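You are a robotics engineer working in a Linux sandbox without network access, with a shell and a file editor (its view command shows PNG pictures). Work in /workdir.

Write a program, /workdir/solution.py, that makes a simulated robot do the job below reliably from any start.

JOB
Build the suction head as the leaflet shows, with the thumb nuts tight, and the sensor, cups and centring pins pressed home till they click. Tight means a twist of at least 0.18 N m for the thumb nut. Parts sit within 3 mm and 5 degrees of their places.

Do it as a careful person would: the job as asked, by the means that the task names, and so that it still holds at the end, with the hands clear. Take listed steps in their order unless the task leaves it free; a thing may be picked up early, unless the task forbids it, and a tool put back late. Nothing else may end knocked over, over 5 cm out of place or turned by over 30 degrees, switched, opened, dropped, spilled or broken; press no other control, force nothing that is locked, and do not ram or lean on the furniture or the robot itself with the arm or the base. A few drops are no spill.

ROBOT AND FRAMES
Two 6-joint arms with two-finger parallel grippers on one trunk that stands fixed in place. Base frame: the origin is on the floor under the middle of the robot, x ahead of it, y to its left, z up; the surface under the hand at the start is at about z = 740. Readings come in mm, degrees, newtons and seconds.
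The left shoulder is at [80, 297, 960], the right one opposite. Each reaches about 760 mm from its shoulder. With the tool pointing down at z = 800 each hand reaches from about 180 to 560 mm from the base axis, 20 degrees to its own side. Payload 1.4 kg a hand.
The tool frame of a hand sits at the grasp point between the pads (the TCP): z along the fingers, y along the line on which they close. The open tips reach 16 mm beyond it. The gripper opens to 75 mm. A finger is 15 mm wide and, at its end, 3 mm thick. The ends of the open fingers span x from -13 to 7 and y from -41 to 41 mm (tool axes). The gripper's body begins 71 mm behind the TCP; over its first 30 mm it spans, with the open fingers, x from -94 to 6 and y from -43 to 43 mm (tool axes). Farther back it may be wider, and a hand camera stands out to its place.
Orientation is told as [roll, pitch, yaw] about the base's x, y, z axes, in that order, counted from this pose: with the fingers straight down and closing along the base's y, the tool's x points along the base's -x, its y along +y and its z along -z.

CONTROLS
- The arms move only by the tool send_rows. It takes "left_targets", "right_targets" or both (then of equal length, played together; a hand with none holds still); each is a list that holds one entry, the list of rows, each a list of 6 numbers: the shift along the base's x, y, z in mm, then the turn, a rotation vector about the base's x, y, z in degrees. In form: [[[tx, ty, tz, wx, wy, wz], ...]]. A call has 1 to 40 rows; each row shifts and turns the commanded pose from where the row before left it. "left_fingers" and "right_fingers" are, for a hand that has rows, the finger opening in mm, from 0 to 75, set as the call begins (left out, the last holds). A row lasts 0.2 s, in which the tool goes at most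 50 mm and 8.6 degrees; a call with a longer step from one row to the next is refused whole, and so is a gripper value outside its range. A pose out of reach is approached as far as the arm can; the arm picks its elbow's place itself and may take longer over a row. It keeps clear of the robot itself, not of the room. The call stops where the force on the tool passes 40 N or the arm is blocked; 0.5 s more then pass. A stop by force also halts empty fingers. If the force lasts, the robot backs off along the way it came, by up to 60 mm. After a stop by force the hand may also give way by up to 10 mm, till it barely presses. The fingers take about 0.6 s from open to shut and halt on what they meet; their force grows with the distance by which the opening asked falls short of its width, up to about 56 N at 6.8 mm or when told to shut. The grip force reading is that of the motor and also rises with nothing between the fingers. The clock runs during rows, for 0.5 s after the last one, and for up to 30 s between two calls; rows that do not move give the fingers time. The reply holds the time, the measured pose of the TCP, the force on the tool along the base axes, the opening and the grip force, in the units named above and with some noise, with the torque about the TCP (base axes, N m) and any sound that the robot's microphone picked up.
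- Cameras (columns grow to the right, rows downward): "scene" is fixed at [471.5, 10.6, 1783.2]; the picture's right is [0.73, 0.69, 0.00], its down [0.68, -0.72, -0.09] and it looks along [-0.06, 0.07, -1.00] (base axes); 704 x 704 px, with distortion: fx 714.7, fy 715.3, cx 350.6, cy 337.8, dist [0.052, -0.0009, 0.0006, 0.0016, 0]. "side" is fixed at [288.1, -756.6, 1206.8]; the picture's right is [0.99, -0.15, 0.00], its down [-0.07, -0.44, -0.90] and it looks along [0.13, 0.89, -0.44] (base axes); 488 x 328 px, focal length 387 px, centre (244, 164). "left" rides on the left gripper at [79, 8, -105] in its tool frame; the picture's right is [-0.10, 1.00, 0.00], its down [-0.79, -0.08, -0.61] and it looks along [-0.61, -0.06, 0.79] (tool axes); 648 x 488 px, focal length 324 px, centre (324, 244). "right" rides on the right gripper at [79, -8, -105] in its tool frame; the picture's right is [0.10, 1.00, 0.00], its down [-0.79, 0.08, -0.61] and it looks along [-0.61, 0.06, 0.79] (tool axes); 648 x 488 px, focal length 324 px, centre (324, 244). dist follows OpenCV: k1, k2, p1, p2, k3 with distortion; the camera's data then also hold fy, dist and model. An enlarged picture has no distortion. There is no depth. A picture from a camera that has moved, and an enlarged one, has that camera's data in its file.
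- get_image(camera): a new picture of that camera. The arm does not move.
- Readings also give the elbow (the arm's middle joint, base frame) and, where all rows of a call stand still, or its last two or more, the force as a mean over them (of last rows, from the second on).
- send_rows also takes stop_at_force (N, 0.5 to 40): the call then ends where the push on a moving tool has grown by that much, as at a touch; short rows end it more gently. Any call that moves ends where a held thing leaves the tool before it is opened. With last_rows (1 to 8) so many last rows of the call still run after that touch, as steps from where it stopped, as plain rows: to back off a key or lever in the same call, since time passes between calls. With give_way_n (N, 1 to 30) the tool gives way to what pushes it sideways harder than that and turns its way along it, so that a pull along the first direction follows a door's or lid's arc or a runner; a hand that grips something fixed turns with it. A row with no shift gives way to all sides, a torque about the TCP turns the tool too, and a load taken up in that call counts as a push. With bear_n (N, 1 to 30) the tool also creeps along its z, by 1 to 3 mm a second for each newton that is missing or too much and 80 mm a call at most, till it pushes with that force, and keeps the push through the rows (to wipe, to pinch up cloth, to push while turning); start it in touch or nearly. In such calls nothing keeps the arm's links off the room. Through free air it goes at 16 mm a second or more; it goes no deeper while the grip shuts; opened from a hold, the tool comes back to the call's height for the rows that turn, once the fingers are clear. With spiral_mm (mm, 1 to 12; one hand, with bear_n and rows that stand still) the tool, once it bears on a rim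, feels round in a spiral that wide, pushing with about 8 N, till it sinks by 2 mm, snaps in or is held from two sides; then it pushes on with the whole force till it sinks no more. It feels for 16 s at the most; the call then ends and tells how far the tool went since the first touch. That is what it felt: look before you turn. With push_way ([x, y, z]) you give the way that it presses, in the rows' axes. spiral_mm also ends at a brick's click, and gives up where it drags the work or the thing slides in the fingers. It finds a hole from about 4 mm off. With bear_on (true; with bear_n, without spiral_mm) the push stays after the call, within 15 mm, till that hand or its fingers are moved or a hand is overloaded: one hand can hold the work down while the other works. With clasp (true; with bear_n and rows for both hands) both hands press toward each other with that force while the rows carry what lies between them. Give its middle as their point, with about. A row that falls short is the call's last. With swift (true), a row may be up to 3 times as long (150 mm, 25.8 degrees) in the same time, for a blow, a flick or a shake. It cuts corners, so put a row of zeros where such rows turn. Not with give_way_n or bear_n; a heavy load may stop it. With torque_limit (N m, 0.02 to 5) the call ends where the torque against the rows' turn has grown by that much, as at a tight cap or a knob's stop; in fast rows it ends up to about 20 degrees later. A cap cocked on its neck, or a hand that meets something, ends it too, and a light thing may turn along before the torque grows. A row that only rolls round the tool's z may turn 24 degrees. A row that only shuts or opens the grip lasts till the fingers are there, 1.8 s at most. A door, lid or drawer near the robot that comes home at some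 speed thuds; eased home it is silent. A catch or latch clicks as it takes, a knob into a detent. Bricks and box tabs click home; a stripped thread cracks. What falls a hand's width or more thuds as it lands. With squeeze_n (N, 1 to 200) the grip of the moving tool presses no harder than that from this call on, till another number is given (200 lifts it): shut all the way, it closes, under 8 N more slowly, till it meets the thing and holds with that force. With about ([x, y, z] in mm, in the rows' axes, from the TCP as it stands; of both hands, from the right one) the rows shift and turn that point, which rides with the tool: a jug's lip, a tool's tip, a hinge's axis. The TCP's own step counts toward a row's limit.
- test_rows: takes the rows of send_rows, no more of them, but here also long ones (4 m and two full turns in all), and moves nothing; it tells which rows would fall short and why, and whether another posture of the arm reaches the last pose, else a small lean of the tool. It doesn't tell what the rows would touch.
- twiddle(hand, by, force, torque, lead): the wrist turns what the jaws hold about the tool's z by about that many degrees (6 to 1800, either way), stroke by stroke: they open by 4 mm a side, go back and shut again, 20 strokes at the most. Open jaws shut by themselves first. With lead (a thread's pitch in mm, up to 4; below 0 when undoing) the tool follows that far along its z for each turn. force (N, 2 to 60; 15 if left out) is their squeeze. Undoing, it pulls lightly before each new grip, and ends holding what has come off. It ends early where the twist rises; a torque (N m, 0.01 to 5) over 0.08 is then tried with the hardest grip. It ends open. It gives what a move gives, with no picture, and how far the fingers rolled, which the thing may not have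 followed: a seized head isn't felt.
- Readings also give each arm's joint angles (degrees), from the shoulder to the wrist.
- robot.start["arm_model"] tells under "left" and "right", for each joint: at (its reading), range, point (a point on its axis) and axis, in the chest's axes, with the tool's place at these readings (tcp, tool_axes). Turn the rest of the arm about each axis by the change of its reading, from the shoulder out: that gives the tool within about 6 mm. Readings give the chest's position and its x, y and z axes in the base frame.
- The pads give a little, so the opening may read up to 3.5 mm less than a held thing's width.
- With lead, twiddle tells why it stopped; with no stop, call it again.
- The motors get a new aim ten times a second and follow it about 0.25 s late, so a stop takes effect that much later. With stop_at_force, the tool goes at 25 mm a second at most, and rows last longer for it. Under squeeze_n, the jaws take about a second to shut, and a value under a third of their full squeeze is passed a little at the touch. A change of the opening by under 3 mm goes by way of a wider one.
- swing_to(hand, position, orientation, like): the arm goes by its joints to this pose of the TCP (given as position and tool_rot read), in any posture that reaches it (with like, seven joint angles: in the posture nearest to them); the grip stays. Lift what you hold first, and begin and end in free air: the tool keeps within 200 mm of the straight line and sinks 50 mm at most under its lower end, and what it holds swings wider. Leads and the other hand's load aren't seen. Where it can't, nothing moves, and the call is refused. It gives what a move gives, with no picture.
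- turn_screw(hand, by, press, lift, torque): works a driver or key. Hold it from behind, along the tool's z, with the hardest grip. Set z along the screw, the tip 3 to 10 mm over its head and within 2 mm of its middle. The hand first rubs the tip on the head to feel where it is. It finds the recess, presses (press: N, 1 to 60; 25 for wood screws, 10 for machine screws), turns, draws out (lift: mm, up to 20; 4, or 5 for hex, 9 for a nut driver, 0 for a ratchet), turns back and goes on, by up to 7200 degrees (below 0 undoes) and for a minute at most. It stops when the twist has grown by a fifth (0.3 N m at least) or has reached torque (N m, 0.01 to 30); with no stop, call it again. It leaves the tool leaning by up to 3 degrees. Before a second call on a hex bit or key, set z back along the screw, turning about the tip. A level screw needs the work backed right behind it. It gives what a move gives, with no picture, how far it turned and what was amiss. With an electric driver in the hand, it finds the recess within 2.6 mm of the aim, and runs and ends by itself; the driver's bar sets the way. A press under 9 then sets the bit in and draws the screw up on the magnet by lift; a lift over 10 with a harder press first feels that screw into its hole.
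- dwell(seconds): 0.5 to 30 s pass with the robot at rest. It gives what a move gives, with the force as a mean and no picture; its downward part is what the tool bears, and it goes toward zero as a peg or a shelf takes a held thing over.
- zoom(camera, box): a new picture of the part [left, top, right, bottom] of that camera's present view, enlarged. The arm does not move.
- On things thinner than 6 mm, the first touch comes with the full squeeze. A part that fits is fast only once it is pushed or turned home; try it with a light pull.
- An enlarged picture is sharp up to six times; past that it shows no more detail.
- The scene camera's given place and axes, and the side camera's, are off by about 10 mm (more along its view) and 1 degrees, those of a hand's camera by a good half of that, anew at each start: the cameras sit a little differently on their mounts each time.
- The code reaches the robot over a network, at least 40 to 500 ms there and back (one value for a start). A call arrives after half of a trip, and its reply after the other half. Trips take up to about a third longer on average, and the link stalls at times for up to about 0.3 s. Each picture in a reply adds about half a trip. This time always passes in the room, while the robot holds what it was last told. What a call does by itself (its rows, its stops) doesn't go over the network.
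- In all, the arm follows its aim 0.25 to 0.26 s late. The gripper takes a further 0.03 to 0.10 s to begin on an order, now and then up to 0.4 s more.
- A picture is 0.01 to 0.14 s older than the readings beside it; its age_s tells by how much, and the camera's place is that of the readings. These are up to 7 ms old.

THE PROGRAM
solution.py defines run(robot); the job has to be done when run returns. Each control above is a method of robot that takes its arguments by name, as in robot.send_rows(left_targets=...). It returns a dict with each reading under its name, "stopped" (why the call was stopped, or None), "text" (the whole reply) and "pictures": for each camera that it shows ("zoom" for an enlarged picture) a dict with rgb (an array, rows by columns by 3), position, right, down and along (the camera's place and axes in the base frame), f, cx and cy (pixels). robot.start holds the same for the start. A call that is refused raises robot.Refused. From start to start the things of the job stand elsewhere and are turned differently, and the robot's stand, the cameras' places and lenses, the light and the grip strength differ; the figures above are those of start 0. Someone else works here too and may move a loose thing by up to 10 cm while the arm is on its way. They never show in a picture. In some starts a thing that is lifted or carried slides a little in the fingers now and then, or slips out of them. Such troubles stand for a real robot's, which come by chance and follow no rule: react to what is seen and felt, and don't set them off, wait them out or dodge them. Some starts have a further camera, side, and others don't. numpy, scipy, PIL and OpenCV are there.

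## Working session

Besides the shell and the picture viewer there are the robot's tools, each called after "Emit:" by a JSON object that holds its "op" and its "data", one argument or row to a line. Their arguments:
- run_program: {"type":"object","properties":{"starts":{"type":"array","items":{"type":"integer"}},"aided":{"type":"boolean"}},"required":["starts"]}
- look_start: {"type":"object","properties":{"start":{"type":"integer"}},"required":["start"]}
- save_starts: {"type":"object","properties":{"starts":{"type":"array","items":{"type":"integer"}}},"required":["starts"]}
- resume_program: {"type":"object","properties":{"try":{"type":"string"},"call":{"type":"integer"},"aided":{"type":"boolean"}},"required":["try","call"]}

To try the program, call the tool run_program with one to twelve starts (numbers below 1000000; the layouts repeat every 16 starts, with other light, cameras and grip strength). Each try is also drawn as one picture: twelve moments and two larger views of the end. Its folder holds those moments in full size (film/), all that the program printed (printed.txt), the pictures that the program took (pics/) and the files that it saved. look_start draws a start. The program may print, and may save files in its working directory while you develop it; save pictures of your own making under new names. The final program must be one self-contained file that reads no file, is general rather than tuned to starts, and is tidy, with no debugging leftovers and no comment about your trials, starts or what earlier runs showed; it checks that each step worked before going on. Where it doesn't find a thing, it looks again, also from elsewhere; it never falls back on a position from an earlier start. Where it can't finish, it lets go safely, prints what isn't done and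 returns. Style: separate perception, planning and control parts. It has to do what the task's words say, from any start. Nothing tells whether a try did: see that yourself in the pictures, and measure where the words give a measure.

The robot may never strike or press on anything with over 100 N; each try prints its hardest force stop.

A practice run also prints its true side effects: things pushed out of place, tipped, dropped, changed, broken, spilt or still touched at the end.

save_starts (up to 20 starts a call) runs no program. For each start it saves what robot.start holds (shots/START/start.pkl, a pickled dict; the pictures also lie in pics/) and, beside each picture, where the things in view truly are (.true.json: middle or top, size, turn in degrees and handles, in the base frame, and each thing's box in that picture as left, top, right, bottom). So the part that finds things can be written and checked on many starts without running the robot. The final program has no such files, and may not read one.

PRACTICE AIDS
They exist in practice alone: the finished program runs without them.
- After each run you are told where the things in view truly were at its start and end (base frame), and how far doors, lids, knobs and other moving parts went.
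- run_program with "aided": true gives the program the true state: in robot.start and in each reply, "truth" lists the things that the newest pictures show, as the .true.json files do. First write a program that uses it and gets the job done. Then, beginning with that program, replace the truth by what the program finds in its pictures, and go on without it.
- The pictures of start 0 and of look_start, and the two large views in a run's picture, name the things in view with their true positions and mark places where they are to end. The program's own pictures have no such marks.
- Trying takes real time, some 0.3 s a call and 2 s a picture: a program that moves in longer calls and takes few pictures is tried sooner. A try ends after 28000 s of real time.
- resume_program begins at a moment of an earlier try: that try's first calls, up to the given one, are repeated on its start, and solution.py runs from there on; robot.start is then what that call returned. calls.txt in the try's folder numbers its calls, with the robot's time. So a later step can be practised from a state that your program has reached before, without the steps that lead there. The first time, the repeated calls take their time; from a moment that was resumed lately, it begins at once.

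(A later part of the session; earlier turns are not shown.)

```bash
cd /workdir && cat src/m_control.py; cat lg.sh
```

```text
# ======================================================================================
# Control: moving one arm
# ======================================================================================

STILL = [0.0] * 6
FULL_SQUEEZE = 200


class Trouble(Exception):
    """A step did not work. The job takes stock and tries again."""


class Blocked(Trouble):
    """The arm was stopped by what it met."""


class Lost(Trouble):
    """A part has left the fingers."""


class Arm:
    """Drives one arm by its joints.

    Friction keeps each joint short of its aim by a lag, so the aim is led ahead by that much.
    Where a joint then stops is partly chance, and once at rest it takes a larger lead to break it
    loose. The joints are springs, so the arm pushes by aiming beyond what it touches.
    """

    LAG = np.array([0.23, 0.7, 0.48, 0.42, 0.32, 0.37])
    SCATTER = np.array([0.09, 0.15, 0.25, 0.28, 0.13, 0.13])
    BREAKAWAY = np.array([0.5, 1.2, 1.1, 1.2, 0.7, 0.7])
    STIFFNESS = np.array([80.0, 80, 80, 10, 10, 10])

    def __init__(self, planner, hand):
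        self.planner, self.world, self.body, self.hand = planner, planner.world, planner.world.body, hand
        self.calibration, self.links = self.world.calibration, self.world.calibration.links[hand]
        self.eye = Eye(self.world, hand)
        self.aim, self.leads = self.q, np.array([-self.LAG, self.LAG])
        self.shut, self.held_width, self.sounds = False, None, ""

    @property
    def q(self):
        return self.body.joints(self.hand)

    @property
    def tool(self):
        return self.world.carrier_pose(self.hand)

    @property
    def opening(self):
        return self.body.opening(self.hand)

    def joints(self, tools):
        """The joints for a pose or an array of poses."""
        q = self.calibration.joints(self.hand, tools)
        if self.links.slack(q).min() < 0:
            self.planner.avoid(self.hand, tools.reshape(-1, 4, 4)[self.links.slack(q).argmin()])
            raise Trouble("a pose is out of reach")
        return q

    def act(self, control, **arguments):
        """Makes a call that may move this arm."""
        before = self.q
        reply = self.body.call(control, **arguments)
        self.calibration.arm_moved(self.hand, np.abs(self.q - before).max())
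        self.sounds += str(reply.get("heard") or "")
        return reply

    def send(self, rows, opening=None, **options):
        options[self.hand + "_targets"] = [[[float(v) for v in row] for row in rows]]
        if opening is not None:
            options[self.hand + "_fingers"] = float(np.clip(opening, 0, WIDE_OPEN))
        stopped = self.act("send_rows", **options)["stopped"]
        if self.held_width and self.opening < self.held_width - 4:
            self.held_width = None
            self.relax()
            raise Lost("the part has left the fingers")
        if stopped:
            self.relax()
            raise Blocked(stopped)

    def grip(self, squeeze=FULL_SQUEEZE):
        """Shuts the fingers. Gives their opening."""
        self.shut = True
        self.send([STILL], 0, squeeze_n=squeeze)
        return self.opening

    def release(self, opening):
        self.shut, self.held_width = False, None
        self.send([STILL], opening)

    def rows_to(self, aims, pace):
        """Rows that lead the aim through these joint sets, at most `pace` mm a row."""
        marks = np.vstack([self.aim, aims])
        T = self.links.pose(marks)
        steps = np.array([step_between(a, b) for a, b in zip(T, T[1:])])
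        lengths = np.maximum(np.linalg.norm(steps[:, :3], axis=1) / pace,
                             np.linalg.norm(steps[:, 3:], axis=1) / (pace / 5.5))
        along = np.r_[0, np.cumsum(lengths + 1e-9)]
        count = int(along[-1]) + 1
        weights = np.r_[0.5, np.ones(count - 1), 0.5, 0.2] if count > 1 else np.array([0.7, 0.3])
        at = np.r_[0, np.cumsum(weights)] / weights.sum() * along[-1]
        T = self.links.pose(np.array([np.interp(at, along, column) for column in marks.T]).T)
        return [step_between(a, b) for a, b in zip(T, T[1:])]

    def play(self, rows, aim, free, opening=None, **options):
        """Sends rows that end at this aim. Tells whether they ran; in free air they have to."""
        try:
            for first in range(0, len(rows), 40):
                self.send(rows[first:first + 40], opening, **options)
        except Blocked:
            if free:
                raise
            return False
        self.aim = aim
        return True

    def follow(self, path, pace=44.0, opening=None, free=True, **options):
        """Moves through joint sets that lie close together. In free air, it checks that it arrives."""
        lead, last, aims = self.aim - self.neutral(self.q), self.q, []
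        for q, neutral in zip(path, self.neutral(path)):
            lead = np.clip(lead + 8 * (q - last), *self.leads)
            aims.append(self.links.within_range(neutral + lead))
            last = q
        ran = self.play(self.rows_to(np.array(aims), pace) + [STILL], aims[-1], free, opening, **options)
        print('   go', ((self.q - last) * 100).round(), (lead * 100).round(), step_between(self.links.pose(last), self.links.pose(self.q))[:3])  # DEV
        off = np.abs(self.q - last).max()
        if free and off > 1.3:
            print('  resync', ((self.q - last) * 100).round())  # DEV
            self.relax()
            if off > 3:
                self.planner.avoid(self.hand, self.calibration.tool(self.hand, last))
                raise Blocked("the arm fell short")
        elif free:
            led = np.array([lead <= self.leads[0], lead >= self.leads[1]])
            self.leads = np.clip(self.leads + 0.12 * led * np.clip(last - self.q, -0.5, 0.5),
                                 [-1.7 * self.LAG, 0.4 * self.LAG], [-0.4 * self.LAG, 1.7 * self.LAG])
        return ran

    def travel(self, q, opening=None):
        """Goes to a joint set over all things. The fingers keep their opening till they are clear."""
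        up, onward = self.planner.path(self.hand, self.q, q, {self.opening, opening or self.opening})
        if opening and abs(opening - self.opening) > 3 and len(up) > 1:
            self.follow(up)
            up = up[:0]
        self.follow(np.vstack([up, onward]), opening=opening)

    def move(self, q, pace=20.0, **options):
        """Goes straight to a joint set."""
        return self.follow(self.planner.line(self.hand, self.q, q), pace, **options)

    def rise(self, height, pace=20.0):
        self.move(self.planner.above(self.hand, self.q, height), pace)

    def set_aim(self, *aims):
        """Gives the joints these aims one after the other, with a row each if they are near."""
        marks, aims = [self.aim], self.links.within_range(aims)
        for aim in aims:
            marks += list(np.linspace(marks[-1], aim, int(np.abs(aim - marks[-1]).max() / 2.5) + 2)[1:])
        T = self.links.pose(np.array(marks))
        return self.play([step_between(a, b) for a, b in zip(T, T[1:])] + [STILL], aims[-1], free=False)

    def relax(self):
        """Sets the aim to where the arm is, so that it no longer pushes."""
        self.aim = self.q
        self.act("swing_to", hand=self.hand, position=self.body.readings[self.hand + "_position"],
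                 orientation=self.body.readings[self.hand + "_tool_rot"])

    def levers(self, point, q=None):
        """How far a point of the tool moves, and the tool turns, for a degree of each joint."""
        q = self.q if q is None else q
        tools = self.calibration.tool(self.hand, q[..., None, :] + np.vstack([np.zeros(6), np.eye(6) / 100]))
        places = tools[..., :3, :3] @ point + tools[..., :3, 3]
        spins = tools[..., 1:, :3, :3] @ tools[..., :1, :3, :3].swapaxes(-1, -2)
        steps = [places[..., 1:, :] - places[..., :1, :], np.degrees(spins[..., (2, 0, 1), (1, 2, 0)])]
        return 100 * np.concatenate(steps, -1).swapaxes(-1, -2)

    def spring(self, point, force, torque=(0, 0, 0), q=None):
        """By how much the joints give way to a force at a point of the tool, and a torque."""
        work = np.r_[np.array(force) / 1000, np.radians(torque)] @ self.levers(point, q)
        return np.degrees(np.degrees(work) / self.STIFFNESS)

    def neutral(self, q):
        """The aim with which the arm just bears its load at these joints."""
        load = self.world.load(self.hand)
        if load is None:
            return q
        return q + self.spring(apply(load.local, load.kind.shape.middle), load.kind.weight * Z, q=q)

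    def bearing(self, point, force, torque=(0, 0, 0), q=None):
        """The aim with which a point of the tool bears on something like this."""
        lead = self.spring(point, force, torque)
        return self.neutral(self.q if q is None else q) + lead + np.clip(2 * lead, *self.leads)

    def ease(self):
        """Stops pushing."""
        self.set_aim(self.neutral(self.q))

    def trim(self, points, goals, way, tolerance, tries):
        """Puts points of the tool on parallel lines. Gives how far off they stay.

        Each try moves those joints with which it is likely to end nearest, after a run-up.
        """
        across, bias = np.linalg.svd(way[None])[2][1:], np.zeros(6)
        for attempt in range(tries + 1):
            q, miss = self.q, ((goals - apply(self.tool, points)) @ across.T).ravel()
            worst = np.linalg.norm(miss.reshape(-1, 2), axis=1).max()
            if worst < tolerance * (1 + 0.15 * attempt) or attempt == tries:
                return worst
            levers, plans = np.vstack([across @ self.levers(point)[:3] for point in points]), []
            for base, *wrist in list(itertools.product((0, 1), repeat=4))[1:]:
                used = levers * (base, 0, 0, *wrist)
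                need = np.linalg.solve(used.T @ used + 0.04 * np.eye(6), used.T @ miss)
                plans.append((np.sum((miss - used @ need) ** 2) + 0.6 * np.sum((used * self.SCATTER) ** 2)
                              + 0.04 * need @ need + 10 * max(0.5 - self.links.slack(q + need), 0),
                              need.clip(-3, 3)))
            need = min(plans, key=lambda plan: plan[0])[1]
            side = np.sign(need)
            rest = self.neutral(q) + np.abs(side) * bias
            back = rest - side * (self.BREAKAWAY + 0.25) * (np.abs(need) + self.LAG < self.BREAKAWAY + 0.15)
            aim = rest + need + side * self.LAG
            self.set_aim(back, back, aim, aim)
            bias += 0.55 * np.abs(side) * np.clip(q + need - self.q, -0.7, 0.7)
            print('   trim', miss.round(2), (need * 100).round(), ((self.q - q) * 100).round())  # DEV

    def dip(self, point, depth):
        """Lowers a point of the tool by the shoulder alone, or raises it; no other joint slips then."""
        degrees = depth / -self.levers(point)[2, 1]
        lead, rest = self.leads[int(degrees > 0), 1], self.neutral(self.q)
        self.set_aim(*[rest + np.eye(6)[1] * (lead + share * degrees) for share in (0, 0.5, 0.85, 1)])
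#!/bin/bash
# lg.sh run from to [v]: log between checkpoints
awk -v a=$2 -v b=$3 '/^CK /{n=$2} n>=a&&n<=b' /workdir/runs/$1/log.txt | if [ -n "$4" ]; then cat; else grep -v '^   ' | grep -v '^  frame 0.[6-9]\|^  learnt'; fi | cut -c1-${W:-170}
```

```bash
cd /workdir && ./lg.sh 021_start100 445 469 v | cut -c1-220 | head -70
```

```text
CK 445
 LEG seat 0.2 1083.0
   go [-21.   7. -40.  55.  -2. -48.] [  9.  69. -59.  52.  37.  21.] [0.1 2.1 1.2]
  frame 0.75 1374 tool [-0.6 -0.1 -0.1 -0.1 -0.   0.3] place [ 1.  -1.3 -0.2]
  sight thumb nut 0.87 266 [-0.5 -0.2  0.4  0.   0.6 -0. ] along 0.9 sd [0.6 0.1 0.9 1.2 0.3 1.9]
  pic 448 seat
  misses [[-0.37, 2.8, 30.14]] tilt 0.8
   go [  1.  17. -58.  46. -24.  -7.] [ 12.  68.  24. -17.  37.  26.] [-0.1 -0.9  1. ]
  frame 0.75 1360 tool [ 0.3  0.1  0.2 -0.   0.   0. ] place [ 0.9 -1.3 -0.3]
  sight thumb nut 0.86 271 [-0.1  0.   0.1 -0.   0.   0. ] along 0.3 sd [0.5 0.1 0.7 1.2 0.2 1.9]
  pic 451 seat
  misses [[0.4, -0.79, 23.37]] tilt 0.3
   trim [-0.3 -1.3] [  0.   0.   0.   0.  19. 159.] [ -4.   8. -11.  23. -11. 145.]
   trim [ 0.2 -0.9] [ 0.  0.  0.  0. 21. 86.] [ -0. -10.  17.  -1.  43. 104.]
   trim [-0.9 -0.2] [  0.   0.   0.   0. -18.  57.] [-1.  2. -6.  9. -6. 80.]
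  dipped 0.5 [[1.04, 0.24, 1.51]]
   go [ -2. -64. -49.  69.   8. -12.] [ 12.  66.  30. -22.  40.  27.] [ 0.7 -0.1  7.2]
  pushed [[0.87, -0.15, 1.44]] 
   go [-13. -60.   9. -23.  -9.  15.] [-26.  66. -54.  46. -33. -48.] [1.9 0.  4.3]
  turned 160 [[1.14, -0.27, 3.1]] 
   go [ 10.  39.  54. -13.   0.  15.] [ 12.  66. -54.  46.  40.  27.] [-2.7  0.3 -5.2]
  pulled 1.43  [-2.2, 1.6, -0.9]
   go [ -6.  11. -22.  37. -17.  -6.] [ -3. -73. -54.  46.   0.   2.] [-0.7  0.3  0.3]
  frame 0.74 785 tool [-1.   0.5 -0.9  0.1 -0.2  0.1] place [ 2.6 -2.1 -0.3]
  sight thumb nut 0.18 270 [0. 0. 0. 0. 0. 0.] along 10.6 sd [0.5 0.5 9.1 1.5 1.5 0.5]
  pic 463 done
  inspect False [[0.0, 0.0, 15.3]] tilt 0.0
   go [ -1.  -3.  29.  -3.  14. -10.] [ 12. -75.  30. -22.  40.  27.] [-0.6  1.1 -1. ]
  frame 0.79 1131 tool [ 1.2 -0.3  0.3 -0.  -0.   0.1] place [ 2.1 -1.9 -0.4]
  sight thumb nut 0.15 107 [0. 0. 0. 0. 0. 0.] along 20.0 sd [0.5 0.5 9.1 1.5 1.5 0.5]
  pic 466 done
  inspect False [[0.0, 0.0, 15.3]] tilt 0.0
   go [ -3. -17.  12.   2.  14. -20.] [-28. -74.  27. -22. -42. -48.] [0.1 0.9 0.8]
  frame 0.85 618 tool [ 0.7 -0.7 -0.1 -0.1 -0.2 -0.1] place [ 1.8 -1.6 -0.3]
  sight thumb nut 0.27 118 [0. 0. 0. 0. 0. 0.] along 19.6 sd [0.5 0.5 9.1 1.5 1.5 0.5]
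  pic 469 done
  inspect False [[0.0, 0.0, 15.3]] tilt 0.0
TROUBLE 469 Astray('the thumb nut is not on its seat')
CK 469
   go [ -6. -16. -15. -10.  19. -16.] [-28. -72.  25.  42.  38.  28.] [-0.6  1.2  1.2]
  scene frame 0.8
SURVEY 479 23 [423.6 158.9 740. ] [(1.06, 'thumb nut'), (1.07, 'sensor tray')]
ROUTE thumb nut [429.8  84.6 765.2] [-100.    55.    74.7] left 12.0 1138.3
   go [ 20.  23. -98.  84.  -7.  43.] [ 12.  66.  25. -22.  36.  30.] [ 0.6 -3.   2. ]
  find thumb nut 0.51 141 [(0.31, 93), (0.22, 2), (0.13, 177)] was 80 off [-10.9  -1.1  -2.9]
  learnt [ 0.1  0.   0.1  0.  -0.   0. ] rest 763.9 766.5
  pic 482 find
  take left 13.6 [ -5.3   6.3  -0.3  21.9  27.4 -80.9] slant 0 open 31.0
   go [ 18. -40.  37.  -1. -13.  16.] [-12.  64.  31. -28. -41. -31.] [-2.  -0.7  1.1]
  find thumb nut 0.47 353 [(0.32, 83), (0.25, 177), (0.19, 1)] was 93 off [12.9  9.5  3.7]
  learnt [-0. -0. -0. -0.  0. -0.] rest 767.5 766.6
  pic 485 find
  take left 13.9 [  4.    3.2  -0.8 -21.9 -27.4  80.9] slant 0 open 33.0
   go [ -9. -22. -20.  40. -27. -13.] [  9.  68.  27. -28.  37.  25.] [ 0.1 -0.   1.9]
  not found thumb nut [(0.27, 0.4), (0.21, 0.68), (0.06, 0.34)]
  pic 488 find
TROUBLE 488 Astray('the thumb nut is not where it was')
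```

```bash
cd /workdir && cat > dev/t_nut.sh <<'EOF'
#!/bin/bash
for r in "$@"; do
awk -v r=$r '/^CK /{ck=$2} /^  dipped/{d=$0} /^  pushed/{p=$0} /^  turned/{t=$0; got=1} /^  pulled/&&got{u=$2; got=0; wait=1; printf("\n%s %s | %s | %s | %s | pull %s ", r, ck, substr(d,10), substr(p,10), substr(t,10), u)} /^  inspect/&&wait{printf("=> %s %s", $2, $5 ); wait=0}' runs/$r/log.txt
done | sed 's/0[0-9][0-9]_start//; s/[][]//g'
EOF
chmod +x dev/t_nut.sh; dev/t_nut.sh $(ls runs | grep '^02[01]_')
```

```text
80 304 | 0.06 -0.06, 1.61, -2.26 | -0.76, 0.23, -6.01  | 135 1.0, 1.12, -7.32  | pull 0.4 => True 7.84
81 301 | 0.64 -0.89, -0.55, 0.65 | -0.19, -1.42, -0.36  | 70 -0.96, -2.78, 0.22  | pull 6.46 
81 301 | 0.58 0.36, 0.79, 0.06 | 0.09, -1.15, -0.55  | 70 -0.52, -1.68, -6.92  | pull 0.35 => True 7.79
81 451 | 0.61 -0.3, -1.16, 0.43 | -0.16, 0.07, -6.58  | 155 0.09, -0.56, -8.43  | pull 1.81 => True 7.37
81 559 | 0.05 0.07, -0.45, 0.39 | 0.93, 1.5, 0.67  | 170 -2.32, -4.95, 0.07  | pull 7.37 
81 559 | 0.29 -0.56, 0.77, -1.27 | -1.31, -0.14, -6.81  | 175 -1.52, 0.62, -8.5  | pull 2.01 => True 7.89
81 670 | 0.43 -1.33, -0.09, -3.03 | 1.32, 0.48, -5.59  | 205 2.25, 0.12, -6.61  | pull 0.87 => True 7.49
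83 642 | 0.39 0.42, 0.34, -0.52 | -0.63, -0.14, -6.54  | 115 0.86, 1.33, -8.63  | pull 0.22 => True 8.42
83 746 | 0.78 0.43, -0.17, 0.09 | -0.38, -1.81, 0.12  | 140 -0.84, 2.64, -2.87  | pull 11.42 
83 746 | 0.7 -1.02, 1.03, -1.71 | -1.1, -0.38, -5.61  | 145 -0.58, 2.71, -9.07  | pull 0.2 => True 7.46
83 886 | 0.51 0.09, 0.58, -5.37 | 0.8, 0.56, -6.7  | 185 -1.34, -0.35, -8.27  | pull 0.62 => True 8.11
83 983 | 0.21 -0.08, 0.6, 0.19 | -0.63, 1.92, 0.17  | 175 -0.4, -5.12, 0.26  | pull 5.87 
83 983 | 0.73 -0.01, -0.4, -1.79 | -0.47, 0.45, -7.22  | 170 -0.87, -1.49, -7.87  | pull 1.08 => True 8.02
84 364 | 0.78 -0.64, -0.46, -2.3 | -0.75, 0.19, -6.97  | 150 -0.67, 0.57, -8.21  | pull 0.26 => True 6.94
84 460 | 0.47 -0.6, 0.04, 0.42 | 0.1, -0.67, -5.9  | 165 3.63, 0.82, -7.08  | pull 0.04 => True 6.96
84 564 | 2.69 -3.49, 2.09, 0.45 | -2.6, 2.78, 0.51  | 185 -0.82, -3.5, 0.75  | pull 9.19 
84 564 | 2.2 -1.91, 2.13, 0.48 | -1.15, 3.29, 0.44  | 195 -1.51, 0.27, -2.58  | pull 8.05 
84 564 | 3.68 -0.78, 4.3, 0.38 | -0.61, 4.23, 0.64  | 205 -2.4, -2.42, 0.6  | pull 11.11 
84 564 | 0.69 0.36, 0.39, -0.65 | -0.12, 0.46, -7.64  | 200 -1.17, 0.23, -7.96  | pull 0.03 => True 6.98
84 724 | 0.56 -1.13, -0.66, -4.12 | -0.1, -0.71, -6.69  | 210 0.86, 2.55, -7.94  | pull -0.15 => True 7.02
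85 414 | 0.35 -0.39, -1.03, -5.31 | -1.24, 0.5, -6.68  | 135 -0.97, -0.23, -7.72  | pull 1.26 => True 7.89
85 534 | 0.43 1.28, -0.53, 0.88 | 0.1, -1.62, 0.91  | 170 -2.5, 1.27, -2.59  | pull 3.36 => True 8.73
85 638 | 0.13 0.25, 0.02, 0.54 | 0.3, -0.83, 0.65  | 180 0.15, 1.59, -1.96  | pull 8.03 
85 638 | 0.1 0.53, -0.21, 0.87 | 0.66, -1.19, 0.34  | 180 -0.11, 1.85, -1.34  | pull 7.39 
85 638 | 0.41 -0.81, -0.94, 0.82 | 0.44, 0.24, 1.0  | 180 0.12, 1.75, -0.96  | pull 9.56 
85 638 | 0.47 0.91, 1.25, 0.97 | 1.45, 1.25, 1.22  | 185 -1.08, -2.25, 0.96  | pull 7.64 
85 638 | 1.51 -2.44, 1.06, -1.69 | -0.67, 0.97, -4.92  | 195 0.52, 1.64, -6.95  | pull 1.12 => True 8.6
85 804 | 0.4 -0.63, 0.85, -0.96 | -1.38, -0.67, -6.42  | 180 -1.28, -0.37, -7.54  | pull 0.09 => True 8.7
87 281 | 0.74 -0.38, 0.57, -3.81 | -0.49, -1.59, -7.07  | 160 -0.91, 1.51, -7.9  | pull 1.83 => True 8.01
87 429 | 0.65 0.14, 0.28, -0.45 | -1.06, -0.67, -5.86  | 105 0.77, 0.18, -7.69  | pull 0.84 => True 8.33
87 599 | 0.48 -0.31, -0.21, 0.29 | 0.49, 1.12, -0.02  | 140 0.38, -3.92, -0.43  | pull 5.96 
87 599 | 0.85 -0.87, 0.52, -1.27 | -1.07, -0.19, -6.16  | 140 -1.84, 3.49, -8.31  | pull 1.81 => True 8.05
87 717 | 0.45 -1.22, -0.12, -3.6 | -0.09, 1.56, -6.96  | 180 0.23, 1.63, -7.51  | pull 0.61 => True 7.61
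88 307 | 0.41 -1.21, 0.12, -2.97 | 0.08, 1.14, -5.89  | 180 -0.85, -0.03, -6.95  | pull 0.73 => True 8.47
88 404 | 0.63 -0.72, -0.27, -1.43 | -0.59, -0.45, -6.37  | 175 0.91, -1.85, -6.82  | pull 1.15 => True 8.22
88 519 | 0.64 -0.34, 0.69, -2.63 | -1.27, 0.03, -6.55  | 180 -1.66, 0.07, -7.43  | pull 1.92 => True 8.04
88 619 | 0.34 -1.01, 0.52, -4.41 | -0.42, -0.27, -5.23  | 100 -0.52, 0.0, -7.43  | pull 0.51 => True 8.76
89 276 | 0.25 -1.31, -0.66, -2.88 | -0.08, -1.03, -7.35  | 130 -1.64, -0.28, -7.67  | pull 1.97 => True 7.82
89 420 | 0.52 -0.12, 0.86, -1.89 | -0.1, -0.76, -6.23  | 175 0.07, -1.0, -7.48  | pull 0.52 => True 7.66
89 520 | 0.42 -0.64, 0.42, -1.58 | -0.05, 0.58, -6.88  | 175 -0.78, -0.95, -7.5  | pull 0.58 => True 7.71
89 615 | 0.22 0.88, -0.15, 0.73 | 1.38, 0.39, 0.46  | 180 -0.56, 0.56, -3.3  | pull 5.97 
89 615 | 0.4 -1.18, -0.59, -1.86 | -0.74, -0.08, -6.8  | 175 -0.13, 0.71, -7.96  | pull 0.46 => True 8.73
100 341 | 0.61 -0.6, 0.79, -2.86 | 0.11, 0.58, -6.87  | 175 -1.08, -1.76, -7.65  | pull 0.2 => True 7.26
100 445 | 0.5 1.04, 0.24, 1.51 | 0.87, -0.15, 1.44  | 160 1.14, -0.27, 3.1  | pull 1.43 => False 15.3
100 504 | 0.63 -0.73, -0.22, -2.22 | -0.06, 1.22, -5.81  | 180 -0.55, -0.87, -7.58  | pull 0.01 => True 7.27
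100 604 | 0.3 -0.51, -0.48, -0.89 | -0.18, 0.5, -5.17  | 170 0.11, 2.14, -8.56  | pull -0.03 => True 8.32
102 339 | 0.42 -1.04, -0.1, -0.75 | -0.16, 0.52, -5.99  | 130 0.76, -0.21, -8.98  | pull 1.58 => True 7.75
102 444 | 0.24 1.03, 0.25, -0.45 | 0.66, -0.6, -0.05  | 120 0.15, 0.73, -5.72  | pull 5.22 
102 444 | 0.6 1.28, 0.27, -0.45 | 1.23, -1.71, 0.14  | 120 -2.29, -1.47, -1.47  | pull 5.52 
102 444 | 0.19 -0.85, -0.48, 0.28 | -0.07, -1.43, -0.07  | 125 -2.4, -1.1, -1.41  | pull 5.61 
102 444 | 0.42 1.12, 0.72, -0.23 | 0.45, -1.22, -0.49  | 125 -2.42, -2.37, -0.8  | pull 6.78 
102 444 | 0.41 -1.27, 1.42, 0.26 | -0.35, 0.22, -7.17  | 130 -0.31, 0.81, -9.11  | pull 0.67 => True 7.25
102 641 | 0.32 -1.25, 0.14, -3.99 | -0.52, -0.86, -7.41  | 120 -1.12, 0.29, -8.15  | pull 1.79 => True 8.03
102 780 | 0.24 -0.19, 0.39, -1.34 | -0.33, 0.38, -6.22  | 175 -0.53, -0.11, -7.64  | pull 0.88 => True 8.76
104 564 | 0.12 0.18, 0.22, -2.06 | -0.48, -0.26, -7.81  | 175 -0.87, -1.99, -8.57  | pull 1.83 => True 7.4
104 667 | 0.67 -1.13, -0.84, -2.91 | -1.2, 0.93, -6.61  | 170 1.02, -3.4, -7.16  | pull 1.25 => True 7.77
104 764 | 0.53 -0.11, 0.99, -2.95 | -0.7, -0.4, -7.73  | 180 -1.69, -1.26, -7.9  | pull 1.44 => True 6.48
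104 857 | 0.76 0.13, 0.51, -3.32 | -0.1, -0.26, -7.02  | 180 0.34, 1.24, -7.36  | pull 0.76 => True 6.81
106 381 | 0.55 -1.01, 0.82, -3.18 | -0.53, -0.87, -6.46  | 175 -3.4, -0.5, -7.48  | pull 1.1 => True 7.71
106 493 | 0.42 -1.49, -0.9, -2.63 | -0.97, 0.11, -7.06  | 165 -2.83, -1.13, -7.89  | pull 1.0 => True 7.92
106 590 | 0.26 -0.9, -0.24, -3.61 | 0.16, -1.66, -6.9  | 145 -1.5, -0.21, -6.94  | pull 0.35 => True 8.33
106 717 | 0.37 -0.03, -0.61, -1.46 | 0.36, 0.17, -6.56  | 175 -0.88, -1.2, -8.16  | pull 1.0 => True 7.95
107 417 | 0.61 -0.58, -0.07, -1.39 | -0.64, 0.96, -7.06  | 115 -0.98, 0.81, -8.09  | pull 0.78 => True 7.91
107 599 | 0.27 0.66, 0.0, 0.23 | -0.29, 1.28, 0.01  | 175 0.87, -5.18, 0.31  | pull 5.98 
107 599 | 0.28 -0.46, -0.46, -2.16 | 0.84, -0.14, -7.07  | 175 0.18, -0.69, -8.08  | pull 0.8 => True 7.98
107 715 | 0.68 -0.02, -0.26, -0.1 | 0.24, 0.12, -6.0  | 155 1.13, -0.16, -8.08  | pull 0.51 => True 7.57
107 810 | 0.38 0.82, -1.24, 0.85 | 0.42, -1.72, 0.43  | 105 0.31, -0.92, 0.77  | pull 3.43 => True 8.24
108 445 | 0.45 -0.2, 0.26, -2.57 | -0.42, -0.54, -6.9  | 140 0.58, -0.61, -7.95  | pull 1.33 => True 7.72
108 548 | 0.43 -1.06, -0.43, 0.69 | 0.44, -0.18, -6.34  | 175 -1.01, -0.22, -7.53  | pull 1.32 => True 8.09
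108 658 | 0.02 -1.24, -0.59, -1.13 | 0.89, 0.87, -6.97  | 205 2.1, 1.74, -7.76  | pull 0.61 => True 8.82
108 759 | 0.07 -1.52, 0.23, -4.03 | 0.67, 1.76, -6.51  | 175 -0.31, 1.09, -7.27  | pull 0.74 => True 8.17
109 291 | 0.65 0.17, -0.81, 0.97 | 2.07, -2.4, 0.45  | 70 -1.08, -4.1, 0.98  | pull 7.6 
109 291 | 0.87 0.8, -0.28, 0.18 | 1.48, 0.02, 0.76  | 60 0.88, -3.3, 0.78  | pull 7.53 
109 291 | 0.86 0.48, -0.41, 0.74 | 1.31, -0.91, 0.65  | 60 -0.38, -3.09, 0.81  | pull 6.31 
109 291 | 0.24 1.57, -1.27, 1.54 | 1.4, -1.78, 0.71  | 60 -0.06, -2.98, 0.75  | pull 6.39 
109 291 | 0.54 0.16, 1.39, -1.93 | 0.99, 1.52, -6.67  | 55 0.73, 1.55, -6.96  | pull 0.59 => True 8.26
109 515 | 0.65 0.37, -0.38, -0.7 | 0.21, -0.46, -7.56  | 175 0.06, 0.64, -8.19  | pull 1.0 => True 7.43
109 626 | 0.75 0.9, 0.51, 0.7 | 0.6, -0.23, 0.39  | 165 -2.16, -1.0, 0.24  | pull 7.86 
109 626 | 0.41 1.46, -0.08, 0.44 | 1.82, -1.46, 1.17  | 165 -1.84, 0.59, 0.45  | pull 6.6 
109 626 | 0.38 -0.96, -1.53, 0.52 | -0.51, -0.39, 0.16  | 165 -0.12, -2.01, 0.11  | pull 6.93 
109 626 | 0.26 1.04, 0.47, 0.93 | 1.05, -0.08, 0.53  | 170 -1.13, 0.11, 0.72  | pull 5.37 
109 626 | 0.49 -1.14, 0.58, -2.65 | -0.83, 0.05, -6.35  | 175 -0.95, -0.22, -7.85  | pull 0.43 => True 7.69
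109 781 | 0.49 -0.71, 0.68, -0.77 | -0.33, -0.47, -6.87  | 175 1.32, 1.67, -7.7  | pull 0.83 => True 8.8
110 326 | 0.64 -0.03, -0.45, 0.74 | 1.37, -2.08, 1.22  | 110 -1.23, -1.8, 0.19  | pull 5.2 
110 326 | 0.63 1.48, 0.48, 0.23 | 0.94, -1.05, 0.74  | 110 -3.0, -1.37, 0.08  | pull 2.37 => False 15.3
110 386 | 0.43 -0.63, 0.34, -2.3 | -1.1, 0.08, -7.14  | 105 -0.32, 1.06, -8.39  | pull 1.07 => True 7.73
110 558 | 0.5 0.78, 0.5, 0.3 | -0.52, 0.27, -7.35  | 175 -2.03, -0.24, -8.49  | pull 1.31 => True 7.62
110 654 | 0.29 -0.45, 0.49, -1.61 | 0.06, 1.42, -6.64  | 180 1.08, 0.57, -8.23  | pull 0.59 => True 8.13
111 281 | 0.42 -0.09, 1.33, -1.16 | 0.12, -0.1, -7.51  | 175 0.49, 1.02, -8.82  | pull 0.6 => True 7.07
111 393 | 0.17 0.07, 0.15, -1.53 | 0.63, 0.6, -6.16  | 155 0.36, -0.96, -7.07  | pull 0.28 => True 7.38
111 535 | 4.99 5.5, -7.48, -1.04 | 4.18, -5.52, -0.44  | 175 -2.9, 1.41, -0.84  | pull 7.75 
111 535 | 3.99 5.19, -5.08, -0.65 | 4.06, -3.71, -1.02  | 180 -2.44, 0.5, -0.93  | pull 7.62 
111 535 | 3.71 4.73, -5.64, -0.66 | 3.54, -3.98, -0.78  | 185 -3.58, 0.13, -0.93  | pull 7.18 
111 535 | 4.2 3.87, -4.81, -0.82 | 3.02, -3.75, -0.76  | 185 -0.82, 0.38, -4.81  | pull 8.05 
111 535 | 4.45 1.8, -7.48, -0.7 | 1.33, -6.19, -0.35  | 195 -0.1, 0.21, -3.91  | pull 8.88 
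111 535 | 4.31 3.82, -5.96, -0.62 | 3.66, -4.21, -0.24  | 200 -0.47, 0.13, -2.78  | pull 7.3 
111 640 | 4.4 3.07, -7.43, -0.43 | 2.76, -5.96, 0.13  | 170 -1.44, 1.88, -0.27  | pull 6.84 
111 640 | 4.63 3.51, -7.67, -0.4 | 2.71, -5.8, 0.09  | 180 -1.92, 1.74, -0.43  | pull 7.22 
111 640 | 4.87 4.37, -9.44, -0.35 | 4.54, -7.52, 0.25  | 190 -1.13, 3.53, -0.33  | pull 5.88 
111 640 | 2.64 1.48, -3.16, -0.19 | 1.2, -1.76, 0.21  | 195 0.09, -0.72, -2.95  | pull 6.95 
111 640 | 2.69 -0.66, -5.35, 0.02 | -0.63, -3.56, -0.23  | 205 0.18, -0.83, -4.3  | pull 7.53 
111 640 | 2.14 0.92, -3.72, -0.16 | 0.51, -1.85, -0.43  | 210 -0.23, -0.55, -3.78  | pull 8.31 
111 747 | 2.78 -0.21, -4.9, -0.34 | -1.28, -3.62, -0.31  | 180 -0.31, -0.16, -3.62  | pull 7.49 
111 747 | 1.49 1.72, -3.84, 0.01 | 1.05, -2.5, -0.3  | 190 -2.34, 0.05, -0.13  | pull 6.65 
111 747 | 3.33 0.54, -6.27, 0.03 | -0.04, -4.8, -0.37  | 200 -0.14, -0.54, -4.28  | pull 6.93 
111 747 | 0.63 -0.1, -0.03, 0.16 | -0.25, 1.61, -0.29  | 210 -0.54, -1.42, -3.62  | pull 6.39 
111 747 | 1.92 -0.66, -2.89, 0.05 | -0.32, -0.44, -6.03  | 210 0.5, -1.93, -8.37  | pull 1.3 => True 7.42
111 920 | 0.11 -0.79, 0.38, -1.18 | 0.21, 1.12, -6.1  | 180 -0.24, 1.29, -8.59  | pull 0.67 => True 6.71
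96 340 | 0.56 -1.13, 0.28, -1.95 | 0.19, 0.05, -7.9  | 190 1.77, 0.22, -7.29  | pull 0.48 => True 6.86
96 447 | 0.51 0.09, -0.83, 0.52 | 0.4, -2.17, 1.05  | 140 -1.39, 1.81, 0.33  | pull 6.87 
96 447 | 0.27 0.91, -1.23, 0.5 | 0.99, -2.98, 1.01  | 135 -2.33, 1.69, 0.16  | pull 5.21 
96 447 | 0.38 0.56, -1.66, 2.2 | -0.32, -2.15, 0.76  | 140 -2.2, 0.88, 0.46  | pull 6.86 
96 447 | 0.4 1.59, -0.82, 0.93 | 0.99, -1.25, 1.05  | 140 -3.26, -0.13, 0.09  | pull 5.24 
96 447 | 0.28 -0.13, 2.07, -2.09 | -0.56, 0.58, -6.43  | 140 1.02, 1.27, -7.95  | pull 1.09 => True 7.89
96 596 | 0.38 -0.48, -0.0, 0.0 | -0.22, -1.47, -0.29  | 200 4.02, 0.14, 0.59  | pull 9.27 
96 596 | 0.49 -0.45, -0.94, -0.24 | -0.19, -2.18, -0.2  | 200 2.14, 1.73, -1.3  | pull 8.22 
96 596 | 0.43 -1.27, -0.76, 0.14 | -0.73, -1.75, -0.24  | 200 4.21, 1.57, 0.8  | pull 9.35 
96 596 | 0.29 0.5, 0.46, -0.85 | -0.09, -0.33, -5.22  | 200 2.28, 1.47, -7.3  | pull 0.43 => True 7.14
96 754 | 0.44 0.92, 0.63, -0.46 | 0.28, 0.38, -4.98  | 210 -0.46, -0.17, -8.1  | pull 0.41 => True 6.77
98 332 | 0.39 -0.75, 0.03, -0.28 | -1.47, -0.67, -7.42  | 170 -0.09, -3.45, -7.33  | pull 1.86 => True 7.39
98 429 | 0.62 -0.61, -0.9, -1.62 | 0.01, 0.16, -5.15  | 150 0.71, -0.78, -7.1  | pull 0.9 => True 8.68
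98 549 | 0.36 -0.89, -1.17, -3.13 | -1.4, 0.93, -7.29  | 160 0.29, 0.95, -7.75  | pull 0.91 => True 8.15
98 683 | 0.58 -0.11, -0.09, -1.76 | -0.34, -0.78, -6.5  | 180 0.36, 1.24, -7.47  | pull 1.08 => True 8.43
```

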